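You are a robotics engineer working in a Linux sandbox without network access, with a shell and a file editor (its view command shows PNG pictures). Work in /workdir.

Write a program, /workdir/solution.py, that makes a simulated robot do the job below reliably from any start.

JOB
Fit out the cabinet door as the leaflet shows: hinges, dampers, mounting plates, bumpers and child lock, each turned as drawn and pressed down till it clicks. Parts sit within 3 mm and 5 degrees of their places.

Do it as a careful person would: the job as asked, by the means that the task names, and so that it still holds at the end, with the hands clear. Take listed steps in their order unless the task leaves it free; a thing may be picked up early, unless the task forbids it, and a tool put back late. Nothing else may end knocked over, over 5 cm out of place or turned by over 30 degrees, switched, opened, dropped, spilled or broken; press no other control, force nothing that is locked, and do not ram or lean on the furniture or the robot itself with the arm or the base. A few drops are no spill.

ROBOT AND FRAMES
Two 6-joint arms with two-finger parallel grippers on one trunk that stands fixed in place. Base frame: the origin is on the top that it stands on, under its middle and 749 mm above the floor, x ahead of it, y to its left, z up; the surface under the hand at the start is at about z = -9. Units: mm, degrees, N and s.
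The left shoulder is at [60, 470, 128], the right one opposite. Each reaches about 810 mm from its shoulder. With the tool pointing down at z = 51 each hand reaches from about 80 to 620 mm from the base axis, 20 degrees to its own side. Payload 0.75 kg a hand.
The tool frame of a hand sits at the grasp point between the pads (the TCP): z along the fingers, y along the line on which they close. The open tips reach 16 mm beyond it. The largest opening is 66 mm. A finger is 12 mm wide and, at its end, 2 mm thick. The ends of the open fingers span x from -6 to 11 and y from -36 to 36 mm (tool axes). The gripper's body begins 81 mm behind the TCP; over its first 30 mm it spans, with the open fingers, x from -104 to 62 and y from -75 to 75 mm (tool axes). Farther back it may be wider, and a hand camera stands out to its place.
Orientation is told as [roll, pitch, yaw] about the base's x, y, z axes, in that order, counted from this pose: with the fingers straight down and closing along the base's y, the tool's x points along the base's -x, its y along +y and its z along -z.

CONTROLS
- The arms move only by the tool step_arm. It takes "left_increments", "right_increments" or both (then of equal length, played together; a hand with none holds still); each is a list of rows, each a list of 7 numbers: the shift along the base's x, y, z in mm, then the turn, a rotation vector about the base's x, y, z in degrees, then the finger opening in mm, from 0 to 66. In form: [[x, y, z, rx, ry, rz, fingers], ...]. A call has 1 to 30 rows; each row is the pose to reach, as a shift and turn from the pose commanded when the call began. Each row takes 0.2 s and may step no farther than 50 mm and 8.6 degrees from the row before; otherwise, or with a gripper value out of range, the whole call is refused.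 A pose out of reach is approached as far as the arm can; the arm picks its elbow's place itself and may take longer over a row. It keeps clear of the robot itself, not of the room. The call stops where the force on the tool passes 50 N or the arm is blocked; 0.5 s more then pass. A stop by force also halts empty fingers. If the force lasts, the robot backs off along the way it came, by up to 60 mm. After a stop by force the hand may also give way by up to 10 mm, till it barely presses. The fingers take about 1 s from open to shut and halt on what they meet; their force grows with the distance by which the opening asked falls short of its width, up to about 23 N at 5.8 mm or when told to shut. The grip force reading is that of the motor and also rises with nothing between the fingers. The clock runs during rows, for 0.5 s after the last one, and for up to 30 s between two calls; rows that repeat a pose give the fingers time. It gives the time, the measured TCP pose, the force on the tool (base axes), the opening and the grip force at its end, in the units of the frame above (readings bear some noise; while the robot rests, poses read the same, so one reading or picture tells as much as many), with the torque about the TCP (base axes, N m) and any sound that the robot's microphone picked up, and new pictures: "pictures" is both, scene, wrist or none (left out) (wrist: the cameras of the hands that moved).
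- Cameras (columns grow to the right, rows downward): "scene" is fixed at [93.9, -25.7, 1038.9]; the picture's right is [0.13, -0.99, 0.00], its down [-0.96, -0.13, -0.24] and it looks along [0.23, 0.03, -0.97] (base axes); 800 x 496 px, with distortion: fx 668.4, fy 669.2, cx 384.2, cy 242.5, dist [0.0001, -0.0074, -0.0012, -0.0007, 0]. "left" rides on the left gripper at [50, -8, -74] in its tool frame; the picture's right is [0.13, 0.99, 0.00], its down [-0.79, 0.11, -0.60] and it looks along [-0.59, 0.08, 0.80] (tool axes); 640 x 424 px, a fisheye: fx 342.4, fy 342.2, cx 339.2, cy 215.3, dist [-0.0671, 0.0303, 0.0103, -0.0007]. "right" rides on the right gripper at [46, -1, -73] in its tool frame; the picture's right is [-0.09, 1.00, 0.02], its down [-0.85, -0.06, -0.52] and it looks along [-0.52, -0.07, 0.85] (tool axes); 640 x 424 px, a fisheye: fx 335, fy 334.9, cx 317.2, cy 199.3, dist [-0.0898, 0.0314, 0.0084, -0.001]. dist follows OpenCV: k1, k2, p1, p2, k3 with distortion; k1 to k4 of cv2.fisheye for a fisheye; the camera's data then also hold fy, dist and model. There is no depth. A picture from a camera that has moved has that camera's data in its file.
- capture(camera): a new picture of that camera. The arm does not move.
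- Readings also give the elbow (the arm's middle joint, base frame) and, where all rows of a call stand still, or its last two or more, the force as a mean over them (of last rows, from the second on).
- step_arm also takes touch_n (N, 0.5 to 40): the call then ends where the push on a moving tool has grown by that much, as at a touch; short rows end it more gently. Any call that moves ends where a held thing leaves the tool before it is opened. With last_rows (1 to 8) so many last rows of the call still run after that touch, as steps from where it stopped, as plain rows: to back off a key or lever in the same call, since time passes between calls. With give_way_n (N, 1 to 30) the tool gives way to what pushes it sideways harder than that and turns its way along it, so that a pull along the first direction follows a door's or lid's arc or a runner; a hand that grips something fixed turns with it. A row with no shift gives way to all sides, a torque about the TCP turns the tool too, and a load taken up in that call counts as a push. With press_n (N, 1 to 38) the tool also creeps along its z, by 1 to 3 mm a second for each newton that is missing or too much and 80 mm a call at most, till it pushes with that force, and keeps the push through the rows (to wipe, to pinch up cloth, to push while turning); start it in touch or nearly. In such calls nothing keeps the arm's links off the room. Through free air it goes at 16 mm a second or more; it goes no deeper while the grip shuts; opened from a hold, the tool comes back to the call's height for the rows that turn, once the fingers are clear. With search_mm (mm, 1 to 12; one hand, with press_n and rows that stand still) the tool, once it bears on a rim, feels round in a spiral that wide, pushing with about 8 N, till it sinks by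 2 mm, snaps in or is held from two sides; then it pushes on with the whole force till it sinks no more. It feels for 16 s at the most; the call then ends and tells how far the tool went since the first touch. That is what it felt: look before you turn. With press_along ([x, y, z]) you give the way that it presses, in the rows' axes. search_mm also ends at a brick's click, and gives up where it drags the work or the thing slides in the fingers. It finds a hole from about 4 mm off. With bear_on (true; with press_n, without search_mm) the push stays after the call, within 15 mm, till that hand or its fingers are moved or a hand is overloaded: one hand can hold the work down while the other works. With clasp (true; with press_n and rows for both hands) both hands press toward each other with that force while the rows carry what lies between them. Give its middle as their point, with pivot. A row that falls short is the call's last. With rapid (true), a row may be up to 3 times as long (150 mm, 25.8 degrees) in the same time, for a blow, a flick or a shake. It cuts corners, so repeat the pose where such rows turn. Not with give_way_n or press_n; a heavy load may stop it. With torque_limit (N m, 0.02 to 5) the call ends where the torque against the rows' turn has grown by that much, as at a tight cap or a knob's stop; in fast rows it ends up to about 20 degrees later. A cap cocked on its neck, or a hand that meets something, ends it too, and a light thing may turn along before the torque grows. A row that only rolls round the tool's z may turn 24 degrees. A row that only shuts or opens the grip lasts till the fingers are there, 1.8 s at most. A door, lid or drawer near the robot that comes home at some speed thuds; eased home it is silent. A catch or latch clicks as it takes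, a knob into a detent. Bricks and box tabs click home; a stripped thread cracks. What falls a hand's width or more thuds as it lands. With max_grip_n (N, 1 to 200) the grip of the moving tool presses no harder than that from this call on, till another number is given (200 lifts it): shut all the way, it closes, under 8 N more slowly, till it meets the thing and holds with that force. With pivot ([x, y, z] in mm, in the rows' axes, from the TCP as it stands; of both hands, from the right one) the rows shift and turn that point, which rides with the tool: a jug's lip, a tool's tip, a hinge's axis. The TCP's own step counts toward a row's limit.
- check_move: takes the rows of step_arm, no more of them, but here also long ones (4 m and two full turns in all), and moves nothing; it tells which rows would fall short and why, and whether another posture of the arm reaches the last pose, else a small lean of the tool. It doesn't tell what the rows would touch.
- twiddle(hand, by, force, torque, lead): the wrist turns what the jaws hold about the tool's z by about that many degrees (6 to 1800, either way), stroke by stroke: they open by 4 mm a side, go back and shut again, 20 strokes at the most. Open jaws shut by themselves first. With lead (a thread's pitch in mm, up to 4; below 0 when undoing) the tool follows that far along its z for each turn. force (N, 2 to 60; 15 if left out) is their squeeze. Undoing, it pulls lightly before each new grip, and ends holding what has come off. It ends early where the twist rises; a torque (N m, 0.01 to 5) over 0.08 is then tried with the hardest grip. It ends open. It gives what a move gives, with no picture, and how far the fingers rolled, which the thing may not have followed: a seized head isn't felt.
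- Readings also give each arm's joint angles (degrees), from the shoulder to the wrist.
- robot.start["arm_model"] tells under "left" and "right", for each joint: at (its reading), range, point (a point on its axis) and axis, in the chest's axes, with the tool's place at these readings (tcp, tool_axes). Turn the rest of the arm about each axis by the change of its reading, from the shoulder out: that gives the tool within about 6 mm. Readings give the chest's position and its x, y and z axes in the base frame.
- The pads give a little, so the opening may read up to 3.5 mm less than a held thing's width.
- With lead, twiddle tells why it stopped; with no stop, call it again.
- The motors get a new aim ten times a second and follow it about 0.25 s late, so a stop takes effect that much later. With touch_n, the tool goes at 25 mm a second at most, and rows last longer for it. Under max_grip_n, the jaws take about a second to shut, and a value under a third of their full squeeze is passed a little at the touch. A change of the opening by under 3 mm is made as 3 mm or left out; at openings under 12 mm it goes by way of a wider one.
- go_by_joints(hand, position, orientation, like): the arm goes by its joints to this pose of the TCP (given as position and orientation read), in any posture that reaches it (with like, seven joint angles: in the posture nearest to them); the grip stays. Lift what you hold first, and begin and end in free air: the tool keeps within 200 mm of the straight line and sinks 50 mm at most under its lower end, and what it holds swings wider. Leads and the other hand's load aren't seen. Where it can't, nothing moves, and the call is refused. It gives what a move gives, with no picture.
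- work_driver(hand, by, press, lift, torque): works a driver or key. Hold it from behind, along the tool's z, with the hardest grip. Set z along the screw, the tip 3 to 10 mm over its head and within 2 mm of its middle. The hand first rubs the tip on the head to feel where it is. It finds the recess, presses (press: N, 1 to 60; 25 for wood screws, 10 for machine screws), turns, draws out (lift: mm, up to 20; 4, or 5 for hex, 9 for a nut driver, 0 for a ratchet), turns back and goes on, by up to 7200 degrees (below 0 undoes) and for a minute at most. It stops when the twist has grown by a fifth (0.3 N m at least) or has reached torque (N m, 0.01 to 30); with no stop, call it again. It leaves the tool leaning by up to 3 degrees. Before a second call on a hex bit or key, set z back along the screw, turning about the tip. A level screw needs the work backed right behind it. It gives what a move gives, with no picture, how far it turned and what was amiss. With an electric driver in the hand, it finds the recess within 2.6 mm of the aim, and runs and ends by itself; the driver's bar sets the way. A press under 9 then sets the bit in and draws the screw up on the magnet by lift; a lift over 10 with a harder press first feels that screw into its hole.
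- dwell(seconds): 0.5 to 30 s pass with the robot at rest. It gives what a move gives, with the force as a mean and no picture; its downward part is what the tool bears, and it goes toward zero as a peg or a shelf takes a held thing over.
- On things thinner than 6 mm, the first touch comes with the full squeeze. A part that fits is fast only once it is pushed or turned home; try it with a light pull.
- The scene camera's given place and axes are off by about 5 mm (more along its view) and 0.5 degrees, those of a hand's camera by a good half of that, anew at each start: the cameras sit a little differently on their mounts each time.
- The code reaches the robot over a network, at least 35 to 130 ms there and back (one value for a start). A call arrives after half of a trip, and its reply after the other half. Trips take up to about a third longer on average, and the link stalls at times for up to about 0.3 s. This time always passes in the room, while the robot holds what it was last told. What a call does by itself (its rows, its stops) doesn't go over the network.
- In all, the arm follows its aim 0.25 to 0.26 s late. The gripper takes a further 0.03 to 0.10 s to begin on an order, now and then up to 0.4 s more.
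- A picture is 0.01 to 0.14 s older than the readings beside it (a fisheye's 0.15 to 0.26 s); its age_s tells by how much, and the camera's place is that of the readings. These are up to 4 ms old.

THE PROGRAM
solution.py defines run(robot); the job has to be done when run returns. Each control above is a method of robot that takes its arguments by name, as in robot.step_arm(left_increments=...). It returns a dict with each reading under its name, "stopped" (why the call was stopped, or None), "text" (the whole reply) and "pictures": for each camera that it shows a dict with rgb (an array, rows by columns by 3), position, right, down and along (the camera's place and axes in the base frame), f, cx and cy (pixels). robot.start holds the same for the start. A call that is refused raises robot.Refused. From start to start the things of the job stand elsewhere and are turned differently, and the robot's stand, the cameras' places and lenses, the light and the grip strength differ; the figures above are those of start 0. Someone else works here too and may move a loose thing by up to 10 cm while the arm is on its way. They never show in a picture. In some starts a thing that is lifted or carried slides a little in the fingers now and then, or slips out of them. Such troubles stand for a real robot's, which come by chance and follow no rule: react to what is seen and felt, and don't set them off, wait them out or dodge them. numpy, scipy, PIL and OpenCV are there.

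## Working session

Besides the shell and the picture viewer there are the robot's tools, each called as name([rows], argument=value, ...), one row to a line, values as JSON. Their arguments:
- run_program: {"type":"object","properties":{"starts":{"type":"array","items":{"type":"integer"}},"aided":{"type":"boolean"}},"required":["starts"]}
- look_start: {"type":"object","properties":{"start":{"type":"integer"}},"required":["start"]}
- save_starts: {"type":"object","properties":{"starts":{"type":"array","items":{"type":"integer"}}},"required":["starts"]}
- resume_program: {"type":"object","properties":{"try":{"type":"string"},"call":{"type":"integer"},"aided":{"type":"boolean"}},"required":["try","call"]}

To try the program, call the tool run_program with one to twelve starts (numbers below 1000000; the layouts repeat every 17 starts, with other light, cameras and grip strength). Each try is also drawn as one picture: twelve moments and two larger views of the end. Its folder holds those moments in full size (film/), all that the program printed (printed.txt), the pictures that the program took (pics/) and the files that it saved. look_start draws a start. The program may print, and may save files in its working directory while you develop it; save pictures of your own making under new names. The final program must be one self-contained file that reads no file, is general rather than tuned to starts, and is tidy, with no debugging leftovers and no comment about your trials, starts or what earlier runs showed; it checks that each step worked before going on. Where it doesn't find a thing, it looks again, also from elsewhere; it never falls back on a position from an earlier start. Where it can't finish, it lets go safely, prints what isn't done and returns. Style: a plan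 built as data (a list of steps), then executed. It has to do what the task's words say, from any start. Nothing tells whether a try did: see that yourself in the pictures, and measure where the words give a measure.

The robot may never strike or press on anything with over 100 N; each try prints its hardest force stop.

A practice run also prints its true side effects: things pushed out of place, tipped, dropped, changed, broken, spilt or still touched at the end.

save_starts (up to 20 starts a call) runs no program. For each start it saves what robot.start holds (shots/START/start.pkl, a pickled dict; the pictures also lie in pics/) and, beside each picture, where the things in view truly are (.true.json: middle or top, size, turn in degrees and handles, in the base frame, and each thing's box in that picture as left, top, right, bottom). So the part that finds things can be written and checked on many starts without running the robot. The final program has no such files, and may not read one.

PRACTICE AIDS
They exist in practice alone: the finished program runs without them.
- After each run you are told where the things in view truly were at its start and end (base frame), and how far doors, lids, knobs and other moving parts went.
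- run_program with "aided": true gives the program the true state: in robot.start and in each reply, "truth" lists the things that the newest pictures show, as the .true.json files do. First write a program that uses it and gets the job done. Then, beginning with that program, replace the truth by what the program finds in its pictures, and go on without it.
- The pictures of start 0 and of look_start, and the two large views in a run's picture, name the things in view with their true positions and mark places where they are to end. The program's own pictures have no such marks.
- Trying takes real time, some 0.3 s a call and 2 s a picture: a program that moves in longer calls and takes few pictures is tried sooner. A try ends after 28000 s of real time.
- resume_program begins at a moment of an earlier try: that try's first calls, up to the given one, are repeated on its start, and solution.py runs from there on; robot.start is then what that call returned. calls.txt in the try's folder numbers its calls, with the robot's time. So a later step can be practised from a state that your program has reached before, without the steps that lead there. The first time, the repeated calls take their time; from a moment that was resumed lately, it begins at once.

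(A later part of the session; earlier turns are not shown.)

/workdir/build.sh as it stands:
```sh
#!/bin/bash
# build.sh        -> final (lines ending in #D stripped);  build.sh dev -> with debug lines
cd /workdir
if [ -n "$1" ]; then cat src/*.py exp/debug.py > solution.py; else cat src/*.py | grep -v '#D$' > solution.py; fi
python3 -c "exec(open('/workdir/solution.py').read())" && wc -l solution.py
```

```bash
cd /workdir && cat src/84_handling.py src/90_job.py
```

```text
# ---------------------------------------------------------------- taking, setting down and pressing parts

def check_grip(arm):
    if arm.gap < max(arm.grasp.width * (0.5 if arm.grasp.rough else 0.9) - 2.5, 1.5):
        kind, arm.load = arm.load.kind, None
        raise Trouble(f"the {kind} has slipped out of the {arm.side} hand")


def fit_load(arm, view):
    """The load's fit as it was held, turned or shifted across the line of sight, or else slid down."""
    shape, T = arm.load.shape, view.tool @ arm.load.pose
    sight = unit(TIP - apply(inverse(view.tool), view.eye))
    across, down = unit(np.cross(Y, sight)), unit(view.tool[2, 1] * view.tool[:3, 1] - Z)
    pinch = inverse(arm.load.pose) @ pose(np.c_[across, np.cross(sight, across), sight], TIP)
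    play, turns = (1, 8) if arm.grasp.rough else (0.5, (0.7, 5, 1))
    fits = [fit_shape(shape, T, [view], stiffness(0.03, 0.1, pinch), (2,))]
    for degrees, mm in itertools.product((0, -10, 10), (0, -3.5, 3.5)):
        guess = T @ pinch @ pose(turn(Y, degrees), mm * X) @ inverse(pinch)
        fits.append(fit_shape(shape, guess, [view], stiffness((3, play, 0.1), turns, pinch), (8, 5, 3, 2)))
    if fits[0].score < max(0.5, 0.8 * max(fit.score for fit in fits)):
        slack = stiffness((3, play, 3), turns, pinch)
        for drop, mm in itertools.product(np.arange(0, 0.7 * shape.radius, 4), (0, -3.5, 3.5)):
            guess = shifted(T, drop * down + mm * view.tool[:3, :3] @ across)
            fits.append(fit_shape(shape, guess, [view], slack, (12, 8, 5, 3, 2)))
    note("still %.2f/%d" % (fits[0].score, fits[0].merit))  #D
    return max(fits, key=lambda fit: fit.merit + 2 * (fit is fits[0]) - sum(apart(fit.pose @ pinch, T @ pinch)) / 3)


def check_load(world, arm, view):
    """Checks that the load is still there and, if it shows well enough, how it sits between the fingers."""
    check_grip(arm)
    load, bare = arm.load, view.varied(screens=view.screens[:1])
    view = bare.varied(screens=bare.screens + [(part.shape, part.pose, 1.5) for part in world.parts])
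    whole, shown = (Trace(load.shape, view.tool @ load.pose, each, 0).weights.sum() for each in (bare, view))
    if shown < max(23, 0.85 * whole):
        say("load hidden", round(shown), round(whole))  #D
        return
    fit, tip = fit_load(arm, view), pose(None, TIP)
    slip = apart(inverse(fit.pose) @ view.tool @ tip, inverse(load.pose) @ tip)
    say("load", "%.2f/%d" % (fit.score, fit.merit), degs(offset_of(inverse(fit.pose) @ view.tool @ tip, inverse(load.pose) @ tip)) if sum(slip) > .3 else "", "gap", arm.gap)  #D
    keep("load", [view], world, kind=load.kind, pose=fit.pose, before=view.tool @ load.pose)  #D
    if fit.merit > 0:
        load.pose = inverse(view.tool) @ fit.pose
        if np.greater(slip, (4, 6)).any():
            raise Trouble(f"the {load.kind} has slid in the fingers")
    elif not arm.grasp.rough and fit.evidence < 0:
        arm.grasp.rough = True
        raise Trouble(f"the {load.kind} sits askew in the fingers")


def approach(world, arm, aim):
    """Brings the tool to the pose that aim() gives, checking from above and from there that all is as it was."""
    for height in (world.CRUISE, 0):
        q = world.aloft(arm, arm.solve(aim()), height)
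        if not height or arm.pose_at(q)[2, 3] > aim()[2, 3] + 15:
            world.travel(arm, q)
            view = world.look(arm)
            watch(world, [view])
            if arm.load:
                check_load(world, arm, view)
    return view


def withdraw(arm, opening):
    arm.grip(opening)
    arm.slide(backed(arm.tool, RETREAT), 8)


def pick(world, hold, part):
    """Takes a part and lifts it clear; for one that hardly stands out, the fingertips go right down to the face."""
    arm, grasp = hold.arm, replace(hold.grasp, pose=inverse(part.pose) @ hold.tool)
    arm.opening = hold.opening
    view = approach(world, arm, lambda: backed(part.pose @ grasp.pose, RETREAT))
    upright = pose(part.pose[:3, :3].T, part.shape.centre)
    fit = fit_shape(part.shape, part.pose, [world.screened(view, part)], stiffness((0.5, 0.5, 0.05), (0.3, 0.3, 1), upright), (5, 3, 2))
    say("pick", "%.2f/%d" % (fit.score, fit.merit), degs(offset_of(fit.pose @ upright, part.pose @ upright)))  #D
    keep("pick", [view], world, kind=part.kind, pose=fit.pose)  #D
    if fit.merit < -4:
        raise Trouble(f"the {part.kind} has been moved")
    if fit.merit > 3:
        part.pose = fit.pose
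    arm.creep(backed(part.pose @ grasp.pose, distance) for distance in (26, 21, 16, 11, 7, 3.5, 0))
    tips = apply(part.pose @ grasp.pose, hand_cloud(round(hold.opening))[:20, :3])
    if grasp.rough and (height := (tips[:, 2] - world.floor(tips)).min()) < 4:
        for depth in (height / 2, height + 1):
            arm.push(shifted(part.pose @ grasp.pose, -depth * Z), 1)
    say("  at", degs(offset_of(arm.tool @ pose(None, TIP), part.pose @ grasp.pose @ pose(None, TIP))), arm.force)  #D
    arm.grip(0)
    say("  shut", degs(offset_of(arm.tool @ pose(None, TIP), part.pose @ grasp.pose @ pose(None, TIP))), arm.force, "gap %.1f/%.1f" % (arm.gap, grasp.width))  #D
    if arm.gap < 1.5:
        world.searched.append((part.centre, True))
        if len(world.searches(part.centre)) % 2 == 0:
            world.parts.remove(part)
        withdraw(arm, hold.opening)
        raise Trouble(f"the fingers missed the {part.kind}")
    world.parts.remove(part)
    miss = offset_of(arm.tool, part.pose @ grasp.pose) * [1, 0, 1, 0, 1, 0]
    arm.load = Thing(part.kind, part.shape, inverse(nudged(grasp.pose, miss)))
    arm.grasp = replace(grasp, width=arm.gap + 1, rough=grasp.rough or not -4 < arm.gap - grasp.width < 1.2)
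    arm.slide(shifted(arm.tool, 35 * Z), 5)


def load_offset(arm, goal):
    return (arm.tool @ arm.load.pose - goal)[:3, 3]


def over(arm, goal, height):
    """The tool's pose with the load that high over a goal."""
    return shifted(goal, height * Z) @ inverse(arm.load.pose)


def beside(arm, goal):
    """The load's pose next to a goal in a hole."""
    return goal @ pose(None, HANDLING[arm.load.kind].aside)


def touch_down(arm, goal, heights):
    """Lowers the load through these heights over a goal till something bears it; returns the height that it has then."""
    for height in heights:
        arm.push(over(arm, goal, height))
        if load_offset(arm, goal)[2] > height + 2.8:
            break
    return load_offset(arm, goal)[2]


def gauge(world, arm, mouth, depth):
    """Touches the load down beside its hole, which tells how far along the line of sight it sits, unless it slides in."""
    rim = beside(arm, mouth)
    arm.creep(over(arm, rim, height) for height in (14, 10, 7, 4))
    height = touch_down(arm, rim, (1.5, -0.5, -2.5, -4.5))
    if height < -1.7:
        height = 0 if np.linalg.norm(load_offset(arm, mouth)[:2]) < 2 else touch_down(arm, rim, (-6.5, -8.5))
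    touch = arm.tool
    sight = unit(mouth[:3, 3] - depth * Z - apply(touch, world.calibration.mount(arm.side)[:3, 3]))
    say("  gauge", load_offset(arm, rim), "sight %.2f" % sight[2], arm.force)  #D
    arm.slide(shifted(touch, 10 * Z))
    if abs(height) > 2:
        check_load(world, arm, world.look(arm))
        height = (touch @ arm.load.pose - rim)[2, 3]
    if abs(height) > 7:
        arm.grasp.rough = True
        raise Trouble(f"the {arm.load.kind} does not meet the rim of its hole")
    arm.load.pose = shifted(arm.load.pose, -height * (sight / min(sight[2], -0.5) * LEVEL + Z) @ touch[:3, :3])
    arm.slide(over(arm, mouth, 10), 3)


def drive(arm, goal, depth):
    """Pushes the load, which has entered its hole, as far as it goes gently; returns whether that is far enough.

    It bears slightly towards -y, because a plate's channel is open on the other side."""
    force, clicks, offset, relief = 0, arm.clicks, load_offset(arm, goal), np.zeros(3)
    while force < np.interp(offset[2], (4, 12, 20), (11, 7.5, 4)) and arm.clicks == clicks and offset[2] > 2.2:
        height = max(offset[2] - min(depth / 5, 5), 1)
        bearing = -0.03 * (depth - height) * goal[:3, 1]
        arm.push(over(arm, shifted(goal, bearing + relief), height), force, arm.load.pose[:3, 3])
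        before, offset = offset, load_offset(arm, goal) - bearing
        force += 3.5 * (before[2] - offset[2] < 1)
        note("%d:%.1f(%.1f,%.1f)" % (force, offset[2], *(offset @ goal[:3, :2])))  #D
        if np.linalg.norm(offset[:2]) > 3.5:
            break
        if np.linalg.norm(offset[:2]) > 1:
            relief = np.clip(relief - 0.5 * offset * LEVEL, -2.5, 2.5)
    return arm.clicks > clicks or -2.5 < offset[2] < 2.5 + min(depth / 4, 4) and np.linalg.norm(offset[:2]) < 3


def insert(world, arm, goal, depth):
    """Taps the load down wherever its hole is likeliest to be, until it goes in."""
    mouth, clicks = shifted(goal, depth * Z), arm.clicks
    offsets = np.array([(x, y, 0) for x in np.arange(-4, 4.1, 0.25) for y in np.arange(-4, 4.1, 0.25)])
    odds = (1 + (offsets ** 2).sum(1) / 2) ** -2.5

    def catch(offset):
        return 0.9 * np.exp(-(np.linalg.norm((offsets - offset)[:, :2], axis=1) / 0.85) ** 4)

    gauge(world, arm, mouth, depth)
    for _ in range(12):
        offset = max(offsets, key=lambda offset: odds @ catch(offset))
        aim = shifted(mouth, offset)
        arm.creep(over(arm, aim, height) for height in (7.5, 5, 3, 1.2))
        height = touch_down(arm, aim, (-1.5, -4.5))
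        odds *= 1 - catch(load_offset(arm, mouth))
        say("  tap", offset[:2], load_offset(arm, mouth), degs(offset_of(arm.tool @ arm.load.pose, mouth))[3:], arm.force)  #D
        sunk = height < -1.2
        if arm.clicks > clicks or sunk and drive(arm, shifted(goal, (offset + load_offset(arm, goal) * LEVEL) / 2), depth):
            return
        arm.slide(shifted(arm.tool, (10 + 6 * sunk - load_offset(arm, mouth)[2]) * Z), 6)
        check_grip(arm)
        if sunk:
            check_load(world, arm, world.look(arm))
    raise Trouble(f"the {arm.load.kind} does not go in")


def set_down(world, hold):
    """Puts the load in its place and lets go of it."""
    arm, place, clicks = hold.arm, hold.place, hold.arm.clicks
    goal = place.tracker()
    approach(world, arm, lambda: over(arm, beside(arm, goal()) if place.depth else goal(), place.depth + 18))
    if place.depth:
        insert(world, arm, goal(), place.depth)
    else:
        arm.creep(over(arm, goal(), height) for height in (13, 9, 5))
        touch_down(arm, goal(), np.arange(2, -40, -2))
    say("  down", load_offset(arm, goal()), arm.force, "clicks", arm.clicks - clicks)  #D
    arm.push(arm.tool)
    home = place.final and arm.clicks > clicks
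    world.parts.append(Thing(arm.load.kind, arm.load.shape, goal() if home else arm.tool @ arm.load.pose, home))
    arm.load = None
    withdraw(arm, hold.opening)


def press(world, hold, part):
    """Presses a part down with the shut fingertips, ever harder, till it clicks or proves to be home already."""
    arm, seat, clicks = hold.arm, hold.place.tracker(), hold.arm.clicks
    arm.opening = 0.0
    approach(world, arm, lambda: shifted(seat(), 25 * Z) @ hold.grasp.pose)
    home, proud = seat() @ hold.grasp.pose, np.clip(part.pose[2, 3] - seat()[2, 3], 1, None)
    arm.creep(shifted(home, (proud + height) * Z) for height in (15, 11, 7, 4, 1.5))
    part.presses += 1
    landing, relief = arm.tool[:3, 3], np.zeros(3)
    for force in range(2, 64, 4):
        arm.push(shifted(home, relief + proud * Z), force)
        proud = min(proud, arm.tool[2, 3] - home[2, 3])
        landing = arm.tool[:3, 3] if force < 8 else landing
        relief += np.clip(landing - arm.tool[:3, 3], -1.5, 1.5) * LEVEL
        note("%d:%.1f" % (force, arm.tool[2, 3] - home[2, 3]) + "(%.1f,%.1f)" % tuple((arm.tool[:3, 3] - landing)[:2]) * int(force > 20))  #D
        if arm.clicks > clicks or proud < -3 or np.linalg.norm(arm.force) > 42:
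            break
    say("press", arm.side, "tilt %d" % angle(home[:3, 2], -Z), (arm.tool - home)[:3, 3], arm.force, "clicks", arm.clicks - clicks)  #D
    arm.push(shifted(home, max(proud, 0) * Z))
    if arm.clicks > clicks or part.presses > 1 and -1.5 < proud < 0.3:
        part.pose, part.clicked = seat(), True
    arm.slide(shifted(home, 25 * Z), 8)
    if not part.clicked:
        raise Trouble(f"the {part.kind} does not click")


# ---------------------------------------------------------------- the job

def seat_of(world, kind, index):
    T = world.door.pose @ pose(None, np.multiply(SEATS[kind][index], world.scale))
    return Place(T, 0, HANDLING[kind].depth * world.scale, world.door, True)


def sits(part, seat, height):
    """Whether a part stands in a seat, turned as it should be and at most that much too high."""
    offset = (part.pose - seat.pose)[:3, 3]
    degrees = angle(part.pose[:3, 2], Z) if part.kind == "bumper" else apart(part.pose, seat.pose)[1]
    return np.linalg.norm(offset[:2]) < 2.5 and -2.5 < offset[2] < height and degrees < 9


def choose_part(world, kind, index):
    """The part for a seat, such that the ways of all parts of its kind are short."""
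    seats = [seat_of(world, kind, i).pose[:3, 3] for i in range(COUNTS[kind])]
    parts = [part for part in world.parts if part.kind == kind]

    def effort(order):
        ways = [np.linalg.norm(part.pose[:3, 3] - seat) for part, seat in zip(order, seats) if part]
        return sum(way ** 2 - 1e6 * (way < 8) for way in ways)

    return min(itertools.permutations(parts + [None] * (len(seats) - len(parts))), key=effort)[index]


def obstacle(world, part, seat):
    """A loose part that lies too near a seat, if any."""
    cloud = placed(part.shape.cloud, seat.pose)
    return next((other for other in world.parts if other is not part and not other.clicked and other.gaps(cloud).min() < 6), None)


def get_bearings(world):
    """Calibrates both arms on the door, and finds the leaflet, the boards and the parts."""
    world.forget()
    for arm in world.arms[::-1]:
        world.park(arm)
    for arm in world.arms:
        arm.anchor()
    slanted = [view for arm in world.arms for view in calibrate(world, arm)]
    slanted = list(map(world.posed, slanted))
    verify_calibration(world, slanted)
    world.fixtures.append(find_leaflet(world, slanted))
    views = [view for arm in world.arms[::-1] for view in overflight(world, arm)]
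    watch(world, views)
    find_boards(world, views)
    for view in views:
        resight(world, world.posed(view))
    say("bearings", "scale %.3f" % world.scale, world.door.centre.round(), len(world.slabs), len(world.calibration.sightings))  #D
    keep("survey", views, world)  #D
    seek_parts(world, list(map(world.posed, views)))
    store(world)  #D


def has_bearings(world):
    return bool(world.surveys)


def attempt(world, action, hold, *details):
    """Acts with a hold; if that goes wrong, the hold counts as worse from then on."""
    world.failures.append(hold.tool)
    action(world, hold, *details)
    world.failures.pop()


def put_aside(world, arm):
    """Sets an arm's load down on a free spot."""
    arm.grasp.rough = True
    check_load(world, arm, world.look(arm))
    attempt(world, set_down, plan_release(world, arm, seat_of(world, arm.load.kind, -1)))


def fit_part(world, kind, index):
    """Does whatever is next to get a part into this seat."""
    if arm := next((arm for arm in world.arms if arm.load), None):
        if arm.load.kind != kind:
            return put_aside(world, arm)
        check_load(world, arm, world.look(arm))
        return attempt(world, set_down, plan_release(world, arm, seat_of(world, kind, index)))
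    if not choose_part(world, kind, index):
        survey(world)
    if not (part := choose_part(world, kind, index)):
        raise Trouble(f"no {kind} is to be seen")
    if not (part := examine(world, part.centre, part)):
        raise Trouble(f"the {kind} is not where it was")
    seat = seat_of(world, kind, index)
    if sits(part, seat, 0.7 * seat.depth) and part.presses < 3:
        return attempt(world, press, plan_press(world, part, seat), part)
    if (other := obstacle(world, part, seat)) and (other := examine(world, other.centre, other)):
        hold = plan_pick(world, other, seat_of(world, other.kind, -1))
        attempt(world, pick, hold, other)
        return put_aside(world, hold.arm)
    return attempt(world, pick, plan_pick(world, part, seat_of(world, kind, index)), part)


def is_fitted(world, kind, index):
    return any(part.kind == kind and part.clicked and sits(part, seat_of(world, kind, index), 1) for part in world.parts)


def clear_hands(world):
    for arm in world.arms:
        if arm.load:
            put_aside(world, arm)
    if world.working:
        world.park(world.working)


def hands_are_clear(world):
    return not world.working and not any(arm.load for arm in world.arms)


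def recover(world):
    """Frees an arm that was stopped, and brings what is known of the things up to date."""
    for arm in world.arms:
        if arm.halted:
            arm.free()
        for place, part in itertools.product(arm.pops, world.parts):
            if np.linalg.norm(part.centre - place) < 80:
                part.clicked, part.presses = False, int(part.clicked)
        arm.pops.clear()
    while has_bearings(world) and (world.stale or world.lacking() and world.surveys.count(world.lacking()) < 2):
        survey(world)


@dataclass(frozen=True)
class Step:
    """A step of the job: work does whatever is next for it, done tells whether it holds."""
    name: str
    work: Callable
    done: Callable
    details: tuple = ()


PLAN = [
    Step("find the door and its parts", get_bearings, has_bearings),
    Step("fit the first hinge", fit_part, is_fitted, ("hinge", 0)),
    Step("fit the second hinge", fit_part, is_fitted, ("hinge", 1)),
    Step("fit the first damper", fit_part, is_fitted, ("damper", 0)),
    Step("fit the second damper", fit_part, is_fitted, ("damper", 1)),
    Step("fit the first mounting plate", fit_part, is_fitted, ("plate", 0)),
    Step("fit the second mounting plate", fit_part, is_fitted, ("plate", 1)),
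    Step("fit the first bumper", fit_part, is_fitted, ("bumper", 0)),
    Step("fit the second bumper", fit_part, is_fitted, ("bumper", 1)),
    Step("fit the child lock", fit_part, is_fitted, ("lock", 0)),
]
FINISH = [Step("let go and take the hands clear", clear_hands, hands_are_clear)]
PATIENCE, SETBACK = 60, 3       # the tries that a step may use up, and how many more a trouble counts for


def execute(world, plan):
    """Works at the first step that does not hold, as long as there is one; returns those that had to be left."""
    tries = collections.Counter()
    while (left := [step for step in plan if not step.done(world, *step.details)]) and tries[left[0]] < PATIENCE:
        step = left[0]
        tries[step] or say("=====", step.name)  #D
        tries[step] += 1
        try:
            recover(world)
            step.work(world, *step.details)
        except (Trouble, world.robot.Refused, ValueError) as trouble:
            tries[step] += SETBACK
            print(f"{step.name}: {trouble}")
            troubled(trouble)  #D
    return left


def run(robot):
    robot = spy(robot)  #D
    world = World(robot)
    restore(world)  #D
    left = execute(world, PLAN) + execute(world, FINISH)
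    say("END", len(left))  #D
    print("Not done: " + "; ".join(step.name for step in left) if left else "The door is fitted out.")
```

```bash
cd /workdir && cat exp/debug.py; cat lg
```

```text
import pickle, time, os
np.set_printoptions(precision=1, suppress=True, linewidth=200)
DBG = dict(n=0, notes=[], k=0, robot=None, world=None)
DROP = os.path.exists('/workdir/tmp/DROP'); RNG = np.random.default_rng()
class Spy:
    def __init__(s, robot):
        s.r = robot; s.start = s.last = robot.start; s.Refused = robot.Refused; s.n = 0; s.truth = []
    def __getattr__(s, k):
        def f(**kw):
            if k == 'step_arm' and DROP and DBG['world']:
                (key, rows), = kw.items(); arm = [a for a in DBG['world'].arms if a.side in key][0]
                if arm.load and not arm.halted and len(rows) >= 10 and np.linalg.norm(rows[-1][:2]) > 80 and DBG.setdefault('drops', []).count(arm.load.kind) < 1 and RNG.random() < .45:
                    DBG['drops'].append(arm.load.kind); n = RNG.integers(4, len(rows) - 1)
                    s.r.step_arm(**{key: rows[:n - 1] + [r[:6] + [min(arm.gap + 14, 66)] for r in rows[n - 1:n + 2]]})
                    s.last = r = s.r.step_arm(**{key: [[0] * 7] * 3}); s.n += 2
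                    return {**r, 'stopped': 'TEST DROP'}
            r = getattr(s.r, k)(**kw); s.n += 1
            if 't' in r: s.last = r
            if r.get('truth'): s.truth = r['truth']
            for l in r['text'].splitlines():
                if l.startswith('heard'): note('<' + l + '>')
            return r
        return f
def spy(robot):
    DBG['robot'] = Spy(robot); return DBG['robot']
def note(s): DBG['notes'].append(s)
def say(*a):
    r = DBG['robot']
    print('%4d %4d' % (r.last['t'], r.n) if r else '', *a, '{' + ' '.join(DBG['notes']) + '}' if DBG['notes'] else '', flush=True, file=LOG() if r else None); DBG['notes'].clear()
    DBG['n'] += a[0] == 'TROUBLE'
    if r and (r.last['t'] > (6500 if DROP else 4200) or DBG['n'] > (24 if DROP else 11)): print('ABORT', flush=True); os._exit(0)
@functools.cache
def LOG(): return open('log.txt', 'w')
def troubled(e):
    import traceback
    say('TROUBLE', e if isinstance(e, Trouble) else traceback.format_exc())
def degs(o): return np.r_[o[:3], np.degrees(o[3:])]
def show(h):
    T = h.place.pose @ h.grasp.pose
    return '%s t%d%s o%.0f c%.1f' % ('SEAT' if h.place.final else 'HOLDER' if h.place.depth else '(%d,%d)up%s' % (*h.place.pose[:2, 3], ''.join('%+d' % round(x) for x in h.place.pose[2, :3])), angle(T[:3, 2], -Z), '^' if T[2, 0] > .1 else 'v' if T[2, 0] < -.1 else '', (h.opening - h.grasp.width) / 2, h.cost)
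def describe(M):
    return ' | '.join('%s%.0f %s > %s' % (b.arm.side[0].upper() + '~' * b.grasp.rough, b.grasp.width, '' if a is None else show(a) if i == 0 else show(a).split(' ', 1)[1], show(b)) for i, (a, b) in enumerate(M))
def pack(v):
    return dict(png=cv2.imencode('.jpg', v.rgb, [cv2.IMWRITE_JPEG_QUALITY, 97, cv2.IMWRITE_JPEG_SAMPLING_FACTOR, 0x111111])[1], f=v.focal[0], fy=v.focal[1], cx=v.middle[0], cy=v.middle[1], dist=v.distortion[3::-1], side=v.side, joints=v.joints, gap=v.gap)
def world_state(w):
    c = w.calibration
    return dict(v={k: getattr(c, k) for k in ('blocks', 'values', 'expected', 'spreads', 'mounts')}, scale=w.scale, slabs={n: (t.kind, t.pose) for n, t in w.slabs.items()}, parts=[(p.kind, p.pose, p.clicked) for p in w.parts],
                leaf=[(t.shape.solids[0].points, t.pose) for t in w.fixtures if t.kind == 'leaflet'], loads=[a.load and (a.load.kind, a.load.pose, vars(a.grasp)) for a in w.arms])
def world_restore(w, S):
    vars(w.calibration).update(copy.deepcopy(S['v'])); w.scale = S['scale']; w.shapes = {k: nominal_shape(k).scaled(w.scale) for k in MODELS}
    w.slabs = {n: Thing(k, w.shapes[k], T) for n, (k, T) in S['slabs'].items()}; w.parts = [Thing(k, w.shapes[k], T, c) for k, T, c in S['parts']]
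    w.fixtures += [Thing('leaflet', Shape([Solid(P, 'white')], spacing=500), T) for P, T in S['leaf']]
    for a, l in zip(w.arms, S['loads']):
        if l: a.load = Thing(l[0], w.shapes[l[0]], l[1]); a.grasp = Grasp(**l[2]); a.opening = 0.
def keep(tag, views, world, **kw):
    r = DBG['robot']
    if not r: return
    DBG['world'] = world = world or DBG['world']
    start = {**r.start, 'pictures': {k: {**p, 'rgb': None} for k, p in r.start['pictures'].items()}}
    pickle.dump(dict(views=[pack(v) for v in views], world=world_state(world), truth=r.truth, start=start, **kw), open('k%04d_%s.pkl' % (r.n, tag), 'wb'))
def start_key(start): return '/workdir/tmp/world_%d_%d_%d.pkl' % (start['left_position'][0] * 10, start['right_position'][2] * 10, start['pictures']['left']['f'] * 10)
def restore(w):
    DBG['world'] = w
    if not os.path.exists('/workdir/tmp/USE_CACHE') or not os.path.exists(start_key(w.robot.start)): return False
    world_restore(w, pickle.load(open(start_key(w.robot.start), 'rb')))
    for a in w.arms[::-1]: w.park(a)
    return True
def store(w):
    try: pickle.dump(world_state(w), open(start_key(w.robot.start), 'wb'))
    except OSError: pickle.dump(world_state(w), open(os.path.basename(start_key(w.robot.start)), 'wb'))
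#!/bin/bash
sed 's/{[dlr] [0-9][^}<:]*}//; s/\b[dlr] [01]\.[0-9][0-9]\/-\?[0-9]* [0-9.]* \?//g; s/  */ /g; s/\[ /[/g; s/-0\. /0 /g; s/\. / /g' /workdir/runs/$1/log.txt | grep '^ \?[0-9]' | cut -c1-${3:-170} | sed -n "${2:-1,\$}p"
```

```bash
cd /workdir && for r in 025_start195 025_start214 025_start188 025_start190 025_start193; do echo "=== $r"; ./lg $r '1,$' 150 | grep -n TROUBLE | grep -v "TEST DROP"; done
```

```text
=== 025_start195
5: 258 171 TROUBLE the right board has been moved 
34: 647 439 TROUBLE the hinge has slipped out of the left hand 
78:1077 748 TROUBLE the damper has slipped out of the right hand 
139:1746 1193 TROUBLE the plate has slipped out of the right hand 
185:2256 1559 TROUBLE the bumper has slid in the fingers 
225:2538 1764 TROUBLE the bumper has slipped out of the left hand 
273:3047 2130 TROUBLE the lock has slipped out of the right hand 
=== 025_start214
32: 460 303 TROUBLE the hinge has slipped out of the right hand 
42: 662 440 TROUBLE the right arm stopped: stopped in row 5 (right hand): the held thing left the tool; the commanded pose is now the measured one 
43: 666 445 TROUBLE the hinge has slipped out of the right hand 
80:1081 736 TROUBLE the damper has slipped out of the left hand 
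171:1963 1358 TROUBLE the bumper has slipped out of the left hand 
225:2527 1750 TROUBLE the lock has slipped out of the right hand 
256:2873 1991 TROUBLE the lock has slid in the fingers 
260:2879 1996 TROUBLE the left arm has no free way 
278:2982 2098 TROUBLE the lock does not go in 
=== 025_start188
17: 351 229 TROUBLE the hinge has slipped out of the right hand 
39: 608 422 TROUBLE the left arm stopped: it does not get where it should {m12}
139:1462 1001 TROUBLE the plate has slipped out of the left hand 
170:1845 1283 TROUBLE the right arm stopped: stopped in row 2 (right hand): the held thing left the tool; the commanded pose is now the measured one 
179:1938 1326 TROUBLE the bumper has slipped out of the right hand 
186:2142 1474 TROUBLE the left arm stopped: stopped in row 3 (left hand): the held thing left the tool; the commanded pose is now the measured one 
298:2960 2061 TROUBLE the right arm stopped: it does not get where it should {m7 m10}
=== 025_start190
17: 345 222 TROUBLE the hinge has slipped out of the right hand 
43: 633 437 TROUBLE the hinge has slid in the fingers 
72: 860 585 TROUBLE the damper has slipped out of the right hand 
116:1340 923 TROUBLE the damper does not go in 
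166:1782 1217 TROUBLE the plate has slid in the fingers 
184:1890 1319 TROUBLE the plate does not go in 
203:2001 1427 TROUBLE the plate does not go in 
205:2002 1429 TROUBLE the plate has slid in the fingers 
225:2136 1530 TROUBLE the bumper has slid in the fingers 
283:2597 1836 TROUBLE the lock has slid in the fingers 
=== 025_start193
18: 380 243 TROUBLE the hinge has slipped out of the left hand 
51: 772 531 TROUBLE the damper is not where it was 
59: 956 664 TROUBLE the damper has slid in the fingers 
83:1101 769 TROUBLE the damper has slipped out of the left hand 
153:1814 1255 TROUBLE the plate has slipped out of the left hand 
187:2215 1544 TROUBLE the plate has slid in the fingers 
219:2466 1716 TROUBLE the bumper has slipped out of the left hand 
275:3019 2125 TROUBLE the lock has slipped out of the right hand 
280:3214 2255 TROUBLE the door has been moved 
```

```bash
cd /workdir && ./lg 025_start195 1,9 260; echo; ./lg 025_start214 250,295 200; echo; ./lg 025_start188 165,190 200
```

```text
 0 0 ===== find the door and its parts 
 91 58 verify 0.92 0.91 0.90 0.89 0.87 0.90 0.92 0.90 
 91 58 verify 0.87 0.87 0.90 0.84 0.88 0.88 0.82 0.89 
 210 159 bearings scale 1.058 [380 71 5.] 3 68 
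 258 171 TROUBLE the right board has been moved 
 258 171 ===== fit the first hinge 
 402 278 examine [364 218 -1.] bumper 4 1 0.59/29/38 up [-0.1 1 0 ] 
 436 295 examine [336 -256 24.] bumper 4 2 0.38/1/3 up [0 0.7 0.7] 
 459 309 examine [347 -176 24.] bumper 4 1 0.58/9/10 up [0.1 0.8 0.6] 

2855 1978 at [-1.2 0.2 -0.8 -0.3 -0.4 0.1] [-3.8 5.2 1.7] 
2857 1979 shut [-0.7 0.1 -0.6 0.1 -0.2 0.2] [-4.5 8 0.6] gap 42.6/43.7 
2861 1983 load 0.65/37 gap 42.6 {still 0.65/37}
2861 1983 release L44 > SEAT t10v o7 c1.0 
2869 1987 load 0.63/35 gap 42.6 
2873 1991 load 0.64/35 [-1 0 -5.2 -0.2 0.9 -0.1] gap 42.6 
2873 1991 TROUBLE the lock has slid in the fingers 
2875 1993 load 0.64/35 gap 42.6 {still 0.64/35}
2875 1993 release L44 > SEAT t9v o7 c3.1 
2879 1996 load 0.66/38 gap 42.6 
2879 1996 TROUBLE the left arm has no free way 
2880 1998 load 0.66/37 gap 42.6 {still 0.66/37}
2880 1998 release L44 > SEAT t9v o7 c4.8 
2883 2001 load 0.66/37 gap 42.6 
2887 2004 load 0.63/34 gap 42.6 
2894 2012 gauge [-0.9 -0.1 0 ] sight -0.89 [0.3 -0.6 11.6] 
2902 2020 tap [0 0.] [0.5 -0.3 -0.9] [0.1 -0.1 -0.2] [0.7 -2.6 8.7] 
2909 2027 tap [-0.5 0.2] [-0.3 -0.1 -1 ] [0 -0.1 -0.1] [1.4 -4.4 10.6] 
2916 2034 tap [0 1.] [-1.4 -0.7 0.2] [-0.1 -0.6 -0.2] [0.5 -4.6 11.3] 
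2924 2041 tap [0 1.] [-0.4 1.9 -0.1] [-0.1 -0.1 -0.2] [-1.2 1.7 8.6] 
2932 2048 tap [0.2 0.8] [-0.2 0.2 -1.2] [0 -0.1 -0.1] [1.5 0 6 ] 
2938 2055 tap [0.8 0.8] [1.2 0.8 -0.4] [-0.1 -0.1 -0.1] [-1.3 1.4 9.3] 
2945 2062 tap [0 -1.2] [0.4 -1.9 -0.1] [0.1 -0.3 -0.1] [-1.2 -2.6 9.9] 
2952 2069 tap [-1 0.8] [-2.1 1.7 -0.1] [-0.2 0.2 -0.4] [-1 2.4 10.3] 
2960 2076 tap [-0.8 0.8] [-1 1.2 -0.1] [-0.1 0 -0.1] [1.1 -2.7 12.9] 
2966 2083 tap [1.2 -0.8] [2 -0.5 -0.1] [-0.1 0 0.2] [-0.4 -3.6 12.4] 
2973 2090 tap [0.2 1 ] [0.3 1.9 0.1] [-0.4 -0.1 0.2] [-0.3 -2.2 13.2] 
2981 2097 tap [-0.2 -1.2] [0.1 -1.5 -0.1] [-0.2 0.1 -0.1] [1.1 0.7 10 ] 
2982 2098 TROUBLE the lock does not go in 
2983 2100 load 0.61/31 gap 42.6 {still 0.61/31}
2983 2100 release L44 > SEAT t9v o7 c8.2 
2987 2103 load 0.65/37 gap 42.6 
2990 2106 load 0.62/32 gap 42.6 
2998 2114 gauge [-1 0.1 -0.2] sight -0.89 [1.2 -0.4 13.2] 
3006 2122 tap [0 0.] [0.5 0.4 -0.6] [-0.2 -0.2 0.1] [0.5 -0.8 9.7] 
3013 2129 tap [-0.2 -0.2] [-0.8 -0.2 -0.5] [0.1 -0.2 -0.2] [1.3 -3 8.2] 
3020 2136 tap [0.2 -0.8] [-0.1 -0.8 -0.3] [0 -0.1 0 ] [1.7 0 9.1] 
3027 2143 tap [-0.5 1 ] [0.8 1.8 0.3] [-0.1 -0.2 0.3] [1.3 -5.3 11.3] 
3034 2150 tap [-0.5 0.8] [-0.2 0.9 -2.6] [-0.1 -0.3 0.2] [-0.6 -1.6 2.8] 
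3037 2153 down [-0.5 0.6 1.4] [0 -2.7 3.1] clicks 0 {3:6.8(-0.1,0.3) 3:3.9(0.3,0.2) 3:1.4(0.3,0.1)}
3064 2171 examine [110 35 36.] lock 4 1 0.67/105/117 up [0 0 1.] off [0.3 0.3 0.1 0.1 0.1 0.1] 
3092 2189 press right tilt 0 [0.3 0.1 -0.2] [-0.4 5.4 22.1] clicks 1 {2:0.9 6:0.8 10:0.7 14:0.7 <heard: snap> 18:-0.2}
3096 2191 ===== let go and take the hands clear 
3101 2192 END 0 

1784 1255 ===== fit the first bumper 
1806 1268 examine [411 -90 0.] bumper 4 2 0.49/12/18 up [0 1 -0.] off [0.1 0.4 0 1.1 -0.6 -4.6] 
1806 1268 plan R~9 (411,-89)up+0+1+0 t19^ o7 c2.5 > (330,43)up+0+1+0 t18^ o7 c2.3 | L13 t49v o7 c2.9 > SEAT t40^ o7 c1.5 
1836 1275 pick 0.58/5 [0.1 0 0 0 0 -0.3] 
1843 1282 at [0.5 0.1 -1 0 0 -0.1] [1.6 1.5 3.2] 
1845 1283 TROUBLE the right arm stopped: stopped in row 2 (right hand): the held thing left the tool; the commanded pose is now the measured one 
1871 1300 examine [411 -90 0.] bumper 4 1 0.51/10/13 up [-0.1 1 0 ] off [-10.1 -0.6 -1.8 0.4 -14.2 -1.9] 
1871 1300 plan R~9 (406,-81)up+0+1+0 t34^ o7 c7.0 > (330,43)up+0+1+0 t15^ o7 c2.3 | L13 t49v o7 c3.0 > SEAT t40^ o7 c1.5 
1916 1308 pick 0.51/5 [0.1 0 0 0 0.1 -0.7] 
1923 1315 at [-0.2 -1.7 1.4 0.2 0 0 ] [-6.4 -5.2 1.7] 
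1924 1316 shut [0.1 -1.1 2 0 -0.1 0 ] [-5 -3.8 1.7] gap 7.0/9.2 
1927 1319 load hidden 9 23 
1927 1319 release R~8 > (328,43)up+0+1+0 t30^ o7 c2.8 | L13 t49v o7 c3.0 > SEAT t40^ o7 c1.5 
1933 1321 TROUBLE the right arm stopped: TEST DROP 
1938 1326 TROUBLE the bumper has slipped out of the right hand 
2089 1444 examine [368 -60 19.] bumper 4 1 0.71/33/37 up [0 1 -0.] 
2089 1444 lacking [] 
2109 1458 examine [363 -61 20.] bumper 4 1 0.67/32/37 up [0 1 -0.] off [-0.2 0.3 0 0.2 0.3 0.3] 
2109 1458 plan L13 (362,-60)up+0+1+0 t28^ o4 c1.3 > (421,193)up+0+1+0 t29^ o7 c0.6 | L13 t49v o7 c2.7 > SEAT t40^ o7 c1.5 
2133 1466 pick 0.70/11 [0.5 0.1 0 0 0 -0.4] 
2140 1473 at [5.5 0 -2.7 0.3 0.7 -0.5] [-5 9.9 -0.2] {m6 m7 m6}
2142 1474 TROUBLE the left arm stopped: stopped in row 3 (left hand): the held thing left the tool; the commanded pose is now the measured one 
2179 1493 examine [363 -61 20.] bumper 4 1 0.70/34/37 up [0 1 -0.] off [-0.6 -0.6 -0.2 0 -0.3 0 ] 
2179 1493 plan R13 (362,-60)up+0+1+0 t16^ o4 c2.5 > (328,39)up+0+1+0 t9^ o7 c0.2 | L13 t49v o7 c3.0 > SEAT t40^ o7 c1.5 
2198 1500 pick 0.73/12 [0 0 0 0 0 0.2] 
2205 1507 at [0.9 -1.8 0.9 0.3 0.3 -0.5] [3.8 6.3 -1.1] {m9}
```

```bash
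cd /workdir && ./build.sh && grep -n "say(\|note(\|keep(\|#D\|spy\|troubled\|pickle\|open(" solution.py | head
```

```text
2290 solution.py
```

run_program(starts=[300,301,302,303,304,305,306,307])

```text
start 300: the program ran to its end; ended at 1888 s after 1311 calls; force stops 0; side effects: none; picture: runs/026_start300/film.png
truly, at the start (base frame, mm): bored cabinet door middle [292.0, 25.0, 2.0], turned -92.0 degrees; cup hinge middle [379.0, 305.0, 44.0], turned -97.0 degrees; cup hinge middle [349.0, -267.0, 44.0], turned -107.0 degrees; hinge damper middle [309.0, 445.0, 2.0], turned 18.0 degrees; hinge damper middle [161.0, -212.0, 2.0], turned -109.0 degrees; mounting plate middle [326.0, 337.0, 42.0], turned 93.0 degrees; mounting plate middle [279.0, -258.0, 42.0], turned 85.0 degrees; door bumper middle [229.0, 272.0, 16.0], turned 110.0 degrees; door bumper middle [229.0, -338.0, -2.0], turned -55.0 degrees; child lock middle [198.0, -264.0, 31.0], turned -107.0 degrees; first hinge board middle [311.0, 313.0, 10.0], turned -97.0 degrees; second hinge board middle [283.0, -247.0, 10.0], turned -107.0 degrees
truly, at the end (base frame, mm): bored cabinet door middle [292.0, 25.0, 2.0], turned -92.0 degrees; cup hinge middle [391.0, 113.0, 41.0], turned -92.0 degrees; cup hinge middle [384.0, -71.0, 41.0], turned -92.0 degrees; hinge damper middle [380.0, 113.0, 20.0], turned -92.0 degrees; hinge damper middle [373.0, -71.0, 20.0], turned -92.0 degrees; mounting plate middle [417.0, 112.0, 62.0], turned -91.0 degrees; mounting plate middle [410.0, -72.0, 62.0], turned -93.0 degrees; door bumper middle [197.0, 163.0, 13.0], turned -10.0 degrees; door bumper middle [187.0, -106.0, 13.0], turned 53.0 degrees; child lock middle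 [205.0, 28.0, 28.0], turned -92.0 degrees; first hinge board middle [311.0, 314.0, 10.0], turned -97.0 degrees; second hinge board middle [283.0, -247.0, 10.0], turned -107.0 degrees
The door is fitted out.

start 301: the program ran to its end; ended at 2150 s after 1367 calls; force stops 0; side effects: none; picture: runs/026_start301/film.png
truly, at the start (base frame, mm): bored cabinet door middle [403.0, 64.0, 5.0], turned -82.0 degrees; cup hinge middle [361.0, 346.0, 46.0], turned -88.0 degrees; cup hinge middle [434.0, -216.0, 46.0], turned -83.0 degrees; hinge damper middle [288.0, 293.0, 24.0], turned 111.0 degrees; hinge damper middle [517.0, -199.0, 8.0], turned 67.0 degrees; mounting plate middle [277.0, 369.0, 45.0], turned 94.0 degrees; mounting plate middle [375.0, -270.0, 45.0], turned 91.0 degrees; door bumper middle [430.0, 346.0, 1.0], turned 71.0 degrees; door bumper middle [332.0, -126.0, 1.0], turned 42.0 degrees; child lock middle [295.0, -269.0, 34.0], turned -85.0 degrees; second hinge board middle [367.0, -222.0, 12.0], turned -85.0 degrees; door leaflet middle [640.0, 24.0, 121.0], turned -84.0 degrees; first hinge board middle [293.0, 344.0, 12.0], turned -88.0 degrees
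truly, at the end (base frame, mm): bored cabinet door middle [403.0, 64.0, 5.0], turned -82.0 degrees; cup hinge middle [485.0, 167.0, 43.0], turned -82.0 degrees; cup hinge middle [509.0, -13.0, 43.0], turned -83.0 degrees; hinge damper middle [474.0, 165.0, 23.0], turned -82.0 degrees; hinge damper middle [498.0, -15.0, 23.0], turned -82.0 degrees; mounting plate middle [510.0, 170.0, 64.0], turned -82.0 degrees; mounting plate middle [534.0, -10.0, 64.0], turned -83.0 degrees; door bumper middle [287.0, 183.0, 16.0], turned 55.0 degrees; door bumper middle [322.0, -81.0, 16.0], turned -61.0 degrees; child lock middle [318.0, 53.0, 31.0], turned -82.0 degrees; first hinge board middle [293.0, 344.0, 12.0], turned -88.0 degrees; second hinge board middle [367.0, -222.0, 12.0], turned -85.0 degrees
fit the second mounting plate: the fingers missed the plate
fit the second bumper: the bumper has slid in the fingers
The door is fitted out.

start 302: the program ran to its end; ended at 2458 s after 1695 calls; force stops 0; side effects: none; picture: runs/026_start302/film.png
truly, at the start (base frame, mm): bored cabinet door middle [399.0, 99.0, 9.0], turned -80.0 degrees; cup hinge middle [406.0, 367.0, 52.0], turned -91.0 degrees; cup hinge middle [479.0, -162.0, 52.0], turned -77.0 degrees; hinge damper middle [312.0, 256.0, 9.0], turned 107.0 degrees; hinge damper middle [445.0, -293.0, 9.0], turned 91.0 degrees; mounting plate middle [349.0, 392.0, 50.0], turned 81.0 degrees; mounting plate middle [425.0, -199.0, 50.0], turned 103.0 degrees; door bumper middle [209.0, 351.0, 5.0], turned -1.0 degrees; door bumper middle [309.0, -298.0, 5.0], turned -54.0 degrees; child lock middle [266.0, -185.0, 12.0], turned 103.0 degrees; second hinge board middle [411.0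, -175.0, 17.0], turned -79.0 degrees; door leaflet middle [638.0, 135.0, 123.0], turned -85.0 degrees; first hinge board middle [337.0, 368.0, 17.0], turned -91.0 degrees
truly, at the end (base frame, mm): bored cabinet door middle [401.0, 98.0, 9.0], turned -79.0 degrees; cup hinge middle [479.0, 208.0, 49.0], turned -80.0 degrees; cup hinge middle [514.0, 25.0, 49.0], turned -79.0 degrees; hinge damper middle [468.0, 206.0, 28.0], turned -80.0 degrees; hinge damper middle [503.0, 23.0, 28.0], turned -80.0 degrees; mounting plate middle [504.0, 213.0, 70.0], turned -79.0 degrees; mounting plate middle [539.0, 30.0, 70.0], turned -79.0 degrees; door bumper middle [275.0, 214.0, 21.0], turned -101.0 degrees; door bumper middle [326.0, -55.0, 21.0], turned -58.0 degrees; child lock middle [314.0, 82.0, 36.0], turned -79.0 degrees; first hinge board middle [337.0, 368.0, 17.0], turned -91.0 degrees; second hinge board middle [412.0, -176.0, 17.0], turned -79.0 degrees
fit the second damper: the damper is not where it was
fit the second mounting plate: the left arm stopped: it does not get where it should
fit the second mounting plate: the plate has slid in the fingers
fit the second mounting plate: the plate has slid in the fingers
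fit the second mounting plate: the plate has slid in the fingers
The door is fitted out.

start 303: the program ran to its end; ended at 1953 s after 1311 calls; force stops 0; side effects: none; picture: runs/026_start303/film.png
truly, at the start (base frame, mm): bored cabinet door middle [292.0, 43.0, 9.0], turned -10.0 degrees; cup hinge middle [441.0, 278.0, 22.0], turned -150.0 degrees; cup hinge middle [403.0, -334.0, 10.0], turned 139.0 degrees; hinge damper middle [400.0, 290.0, 28.0], turned 0.0 degrees; hinge damper middle [233.0, -137.0, 9.0], turned -141.0 degrees; mounting plate middle [300.0, 331.0, 49.0], turned 155.0 degrees; mounting plate middle [309.0, -275.0, 49.0], turned 92.0 degrees; door bumper middle [243.0, 360.0, 6.0], turned -170.0 degrees; door bumper middle [158.0, -274.0, 6.0], turned -160.0 degrees; child lock middle [138.0, -319.0, 12.0], turned -90.0 degrees; first hinge board middle [355.0, 314.0, 17.0], turned -21.0 degrees; second hinge board middle [281.0, -240.0, 17.0], turned -83.0 degrees
truly, at the end (base frame, mm): bored cabinet door middle [292.0, 43.0, 9.0], turned -10.0 degrees; cup hinge middle [218.0, 151.0, 48.0], turned -10.0 degrees; cup hinge middle [397.0, 121.0, 48.0], turned -10.0 degrees; mounting plate middle [223.0, 176.0, 68.0], turned -11.0 degrees; mounting plate middle [401.0, 146.0, 68.0], turned -9.0 degrees; door bumper middle [406.0, -77.0, 20.0], turned -95.0 degrees; door bumper middle [144.0, -32.0, 20.0], turned -34.0 degrees; child lock middle [277.0, -41.0, 35.0], turned -10.0 degrees; first hinge board middle [355.0, 314.0, 17.0], turned -21.0 degrees; second hinge board middle [281.0, -240.0, 17.0], turned -83.0 degrees
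The door is fitted out.

start 304: the program ran to its end; ended at 2192 s after 1453 calls; force stops 0; side effects: none; picture: runs/026_start304/film.png
truly, at the start (base frame, mm): bored cabinet door middle [341.0, 24.0, 3.0], turned -85.0 degrees; cup hinge middle [375.0, 290.0, 46.0], turned -87.0 degrees; cup hinge middle [472.0, -174.0, 16.0], turned -136.0 degrees; hinge damper middle [403.0, 403.0, 3.0], turned -107.0 degrees; hinge damper middle [264.0, -363.0, 3.0], turned -125.0 degrees; mounting plate middle [296.0, 351.0, 45.0], turned 80.0 degrees; mounting plate middle [346.0, -300.0, 45.0], turned 108.0 degrees; door bumper middle [444.0, 216.0, -1.0], turned -148.0 degrees; door bumper middle [406.0, -222.0, 12.0], turned -83.0 degrees; child lock middle [272.0, -286.0, 33.0], turned -85.0 degrees; second hinge board middle [349.0, -237.0, 11.0], turned -85.0 degrees; first hinge board middle [303.0, 287.0, 11.0], turned -87.0 degrees
truly, at the end (base frame, mm): bored cabinet door middle [341.0, 24.0, 3.0], turned -85.0 degrees; cup hinge middle [432.0, 129.0, 43.0], turned -85.0 degrees; cup hinge middle [449.0, -63.0, 43.0], turned -85.0 degrees; hinge damper middle [421.0, 128.0, 22.0], turned -84.0 degrees; hinge damper middle [437.0, -64.0, 22.0], turned -85.0 degrees; mounting plate middle [459.0, 131.0, 65.0], turned -85.0 degrees; mounting plate middle [475.0, -61.0, 65.0], turned -85.0 degrees; door bumper middle [224.0, 156.0, 14.0], turned 64.0 degrees; door bumper middle [248.0, -125.0, 14.0], turned 87.0 degrees; child lock middle [250.0, 17.0, 30.0], turned -85.0 degrees; first hinge board middle [303.0, 287.0, 11.0], turned -87.0 degrees; second hinge board middle [348.0, -237.0, 11.0], turned -85.0 degrees
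The door is fitted out.

start 305: the program ran to its end; ended at 1856 s after 1280 calls; force stops 0; side effects: none; picture: runs/026_start305/film.png
truly, at the start (base frame, mm): bored cabinet door middle [328.0, 83.0, 10.0], turned -180.0 degrees; cup hinge middle [369.0, 341.0, 51.0], turned -79.0 degrees; cup hinge middle [409.0, -125.0, 20.0], turned 2.0 degrees; hinge damper middle [292.0, 436.0, 12.0], turned -44.0 degrees; hinge damper middle [363.0, -321.0, 10.0], turned -17.0 degrees; mounting plate middle [315.0, 379.0, 49.0], turned 97.0 degrees; mounting plate middle [309.0, -241.0, 49.0], turned 114.0 degrees; door bumper middle [301.0, 228.0, 7.0], turned -93.0 degrees; door bumper middle [309.0, -314.0, 7.0], turned -155.0 degrees; child lock middle [220.0, -268.0, 38.0], turned -82.0 degrees; first hinge board middle [304.0, 332.0, 18.0], turned -82.0 degrees; second hinge board middle [288.0, -219.0, 18.0], turned -82.0 degrees
truly, at the end (base frame, mm): bored cabinet door middle [328.0, 83.0, 10.0], turned -180.0 degrees; cup hinge middle [417.0, -10.0, 48.0], turned 180.0 degrees; cup hinge middle [239.0, -10.0, 48.0], turned 180.0 degrees; hinge damper middle [239.0, 0.0, 28.0], turned 180.0 degrees; hinge damper middle [417.0, 1.0, 28.0], turned 179.0 degrees; mounting plate middle [417.0, -35.0, 68.0], turned 180.0 degrees; mounting plate middle [239.0, -35.0, 68.0], turned -180.0 degrees; door bumper middle [197.0, 180.0, 21.0], turned -50.0 degrees; door bumper middle [459.0, 180.0, 21.0], turned 86.0 degrees; child lock middle [328.0, 167.0, 36.0], turned -180.0 degrees; first hinge board middle [304.0, 332.0, 18.0], turned -82.0 degrees; second hinge board middle [287.0, -219.0, 18.0], turned -82.0 degrees
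fit the first mounting plate: the plate has slid in the fingers
fit the first bumper: the bumper has slid in the fingers
The door is fitted out.

start 306: the program ran to its end; ended at 7269 s after 4304 calls; force stops 0; side effects: none; picture: runs/026_start306/film.png
truly, at the start (base frame, mm): bored cabinet door middle [350.0, 55.0, 2.0], turned -88.0 degrees; cup hinge middle [399.0, 335.0, 45.0], turned -104.0 degrees; cup hinge middle [445.0, -240.0, 45.0], turned -90.0 degrees; hinge damper middle [330.0, 238.0, 0.0], turned 161.0 degrees; hinge damper middle [427.0, -130.0, 0.0], turned -55.0 degrees; mounting plate middle [348.0, 369.0, 43.0], turned 58.0 degrees; mounting plate middle [383.0, -257.0, 43.0], turned 88.0 degrees; door bumper middle [317.0, 461.0, -2.0], turned 54.0 degrees; door bumper middle [331.0, -342.0, -2.0], turned -40.0 degrees; child lock middle [215.0, -241.0, 5.0], turned -92.0 degrees; second hinge board middle [375.0, -239.0, 10.0], turned -90.0 degrees; first hinge board middle [331.0, 351.0, 10.0], turned -104.0 degrees; door leaflet middle [626.0, -29.0, 114.0], turned -82.0 degrees
truly, at the end (base frame, mm): bored cabinet door middle [350.0, 55.0, 2.0], turned -88.0 degrees; cup hinge middle [444.0, 153.0, 42.0], turned -87.0 degrees; cup hinge middle [452.0, -35.0, 42.0], turned -88.0 degrees; hinge damper middle [432.0, 153.0, 21.0], turned -88.0 degrees; hinge damper middle [440.0, -35.0, 21.0], turned -87.0 degrees; mounting plate middle [572.0, 128.0, 2.0], turned 50.0 degrees; mounting plate middle [470.0, 154.0, 63.0], turned -88.0 degrees; door bumper middle [331.0, -342.0, -2.0], turned -40.0 degrees; child lock middle [215.0, -241.0, 5.0], turned -92.0 degrees; first hinge board middle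 [331.0, 351.0, 10.0], turned -104.0 degrees; second hinge board middle [375.0, -239.0, 10.0], turned -90.0 degrees
fit the first mounting plate: the left arm stopped: stopped in row 25 (left hand): the held thing left the tool; the commanded pose is now the measured one
fit the first mounting plate: the plate has slipped out of the left hand
fit the first mounting plate: the plate has slid in the fingers
fit the second mounting plate: the plate is not where it was
fit the second mounting plate: no plate is to be seen
fit the second mounting plate: no plate is to be seen
fit the second mounting plate: no plate is to be seen
fit the second mounting plate: no plate is to be seen
fit the second mounting plate: no plate is to be seen
fit the second mounting plate: no plate is to be seen
fit the second mounting plate: no plate is to be seen
fit the second mounting plate: no plate is to be seen
fit the second mounting plate: no plate is to be seen
fit the second mounting plate: no plate is to be seen
fit the second mounting plate: no plate is to be seen
fit the second mounting plate: no plate is to be seen
fit the second mounting plate: no plate is to be seen
fit the second mounting plate: no plate is to be seen
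Not done: fit the second mounting plate; fit the first bumper; fit the second bumper; fit the child lock

start 307: the program ran to its end; ended at 1883 s after 1262 calls; force stops 0; side effects: none; picture: runs/026_start307/film.png
truly, at the start (base frame, mm): bored cabinet door middle [333.0, 44.0, 3.0], turned 173.0 degrees; cup hinge middle [366.0, 329.0, 42.0], turned -98.0 degrees; cup hinge middle [374.0, -216.0, 42.0], turned -103.0 degrees; hinge damper middle [421.0, 306.0, 3.0], turned -108.0 degrees; hinge damper middle [318.0, -155.0, 21.0], turned -130.0 degrees; mounting plate middle [321.0, 375.0, 41.0], turned 80.0 degrees; mounting plate middle [304.0, -220.0, 41.0], turned 84.0 degrees; door bumper middle [406.0, -119.0, 0.0], turned 48.0 degrees; child lock middle [166.0, -228.0, 6.0], turned 54.0 degrees; second hinge board middle [313.0, -202.0, 10.0], turned -103.0 degrees; door leaflet middle [605.0, 39.0, 123.0], turned -93.0 degrees; first hinge board middle [303.0, 338.0, 10.0], turned -98.0 degrees
truly, at the end (base frame, mm): bored cabinet door middle [332.0, 42.0, 3.0], turned 173.0 degrees; cup hinge middle [236.0, -36.0, 39.0], turned 173.0 degrees; cup hinge middle [405.0, -57.0, 39.0], turned 173.0 degrees; hinge damper middle [237.0, -25.0, 20.0], turned 172.0 degrees; hinge damper middle [406.0, -47.0, 20.0], turned 173.0 degrees; mounting plate middle [233.0, -59.0, 59.0], turned 173.0 degrees; mounting plate middle [402.0, -80.0, 59.0], turned 173.0 degrees; door bumper middle [220.0, 149.0, 14.0], turned 7.0 degrees; door bumper middle [467.0, 118.0, 14.0], turned -88.0 degrees; child lock middle [342.0, 121.0, 27.0], turned 172.0 degrees; first hinge board middle [303.0, 338.0, 10.0], turned -98.0 degrees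; second hinge board middle [311.0, -204.0, 10.0], turned -103.0 degrees
The door is fitted out.
```

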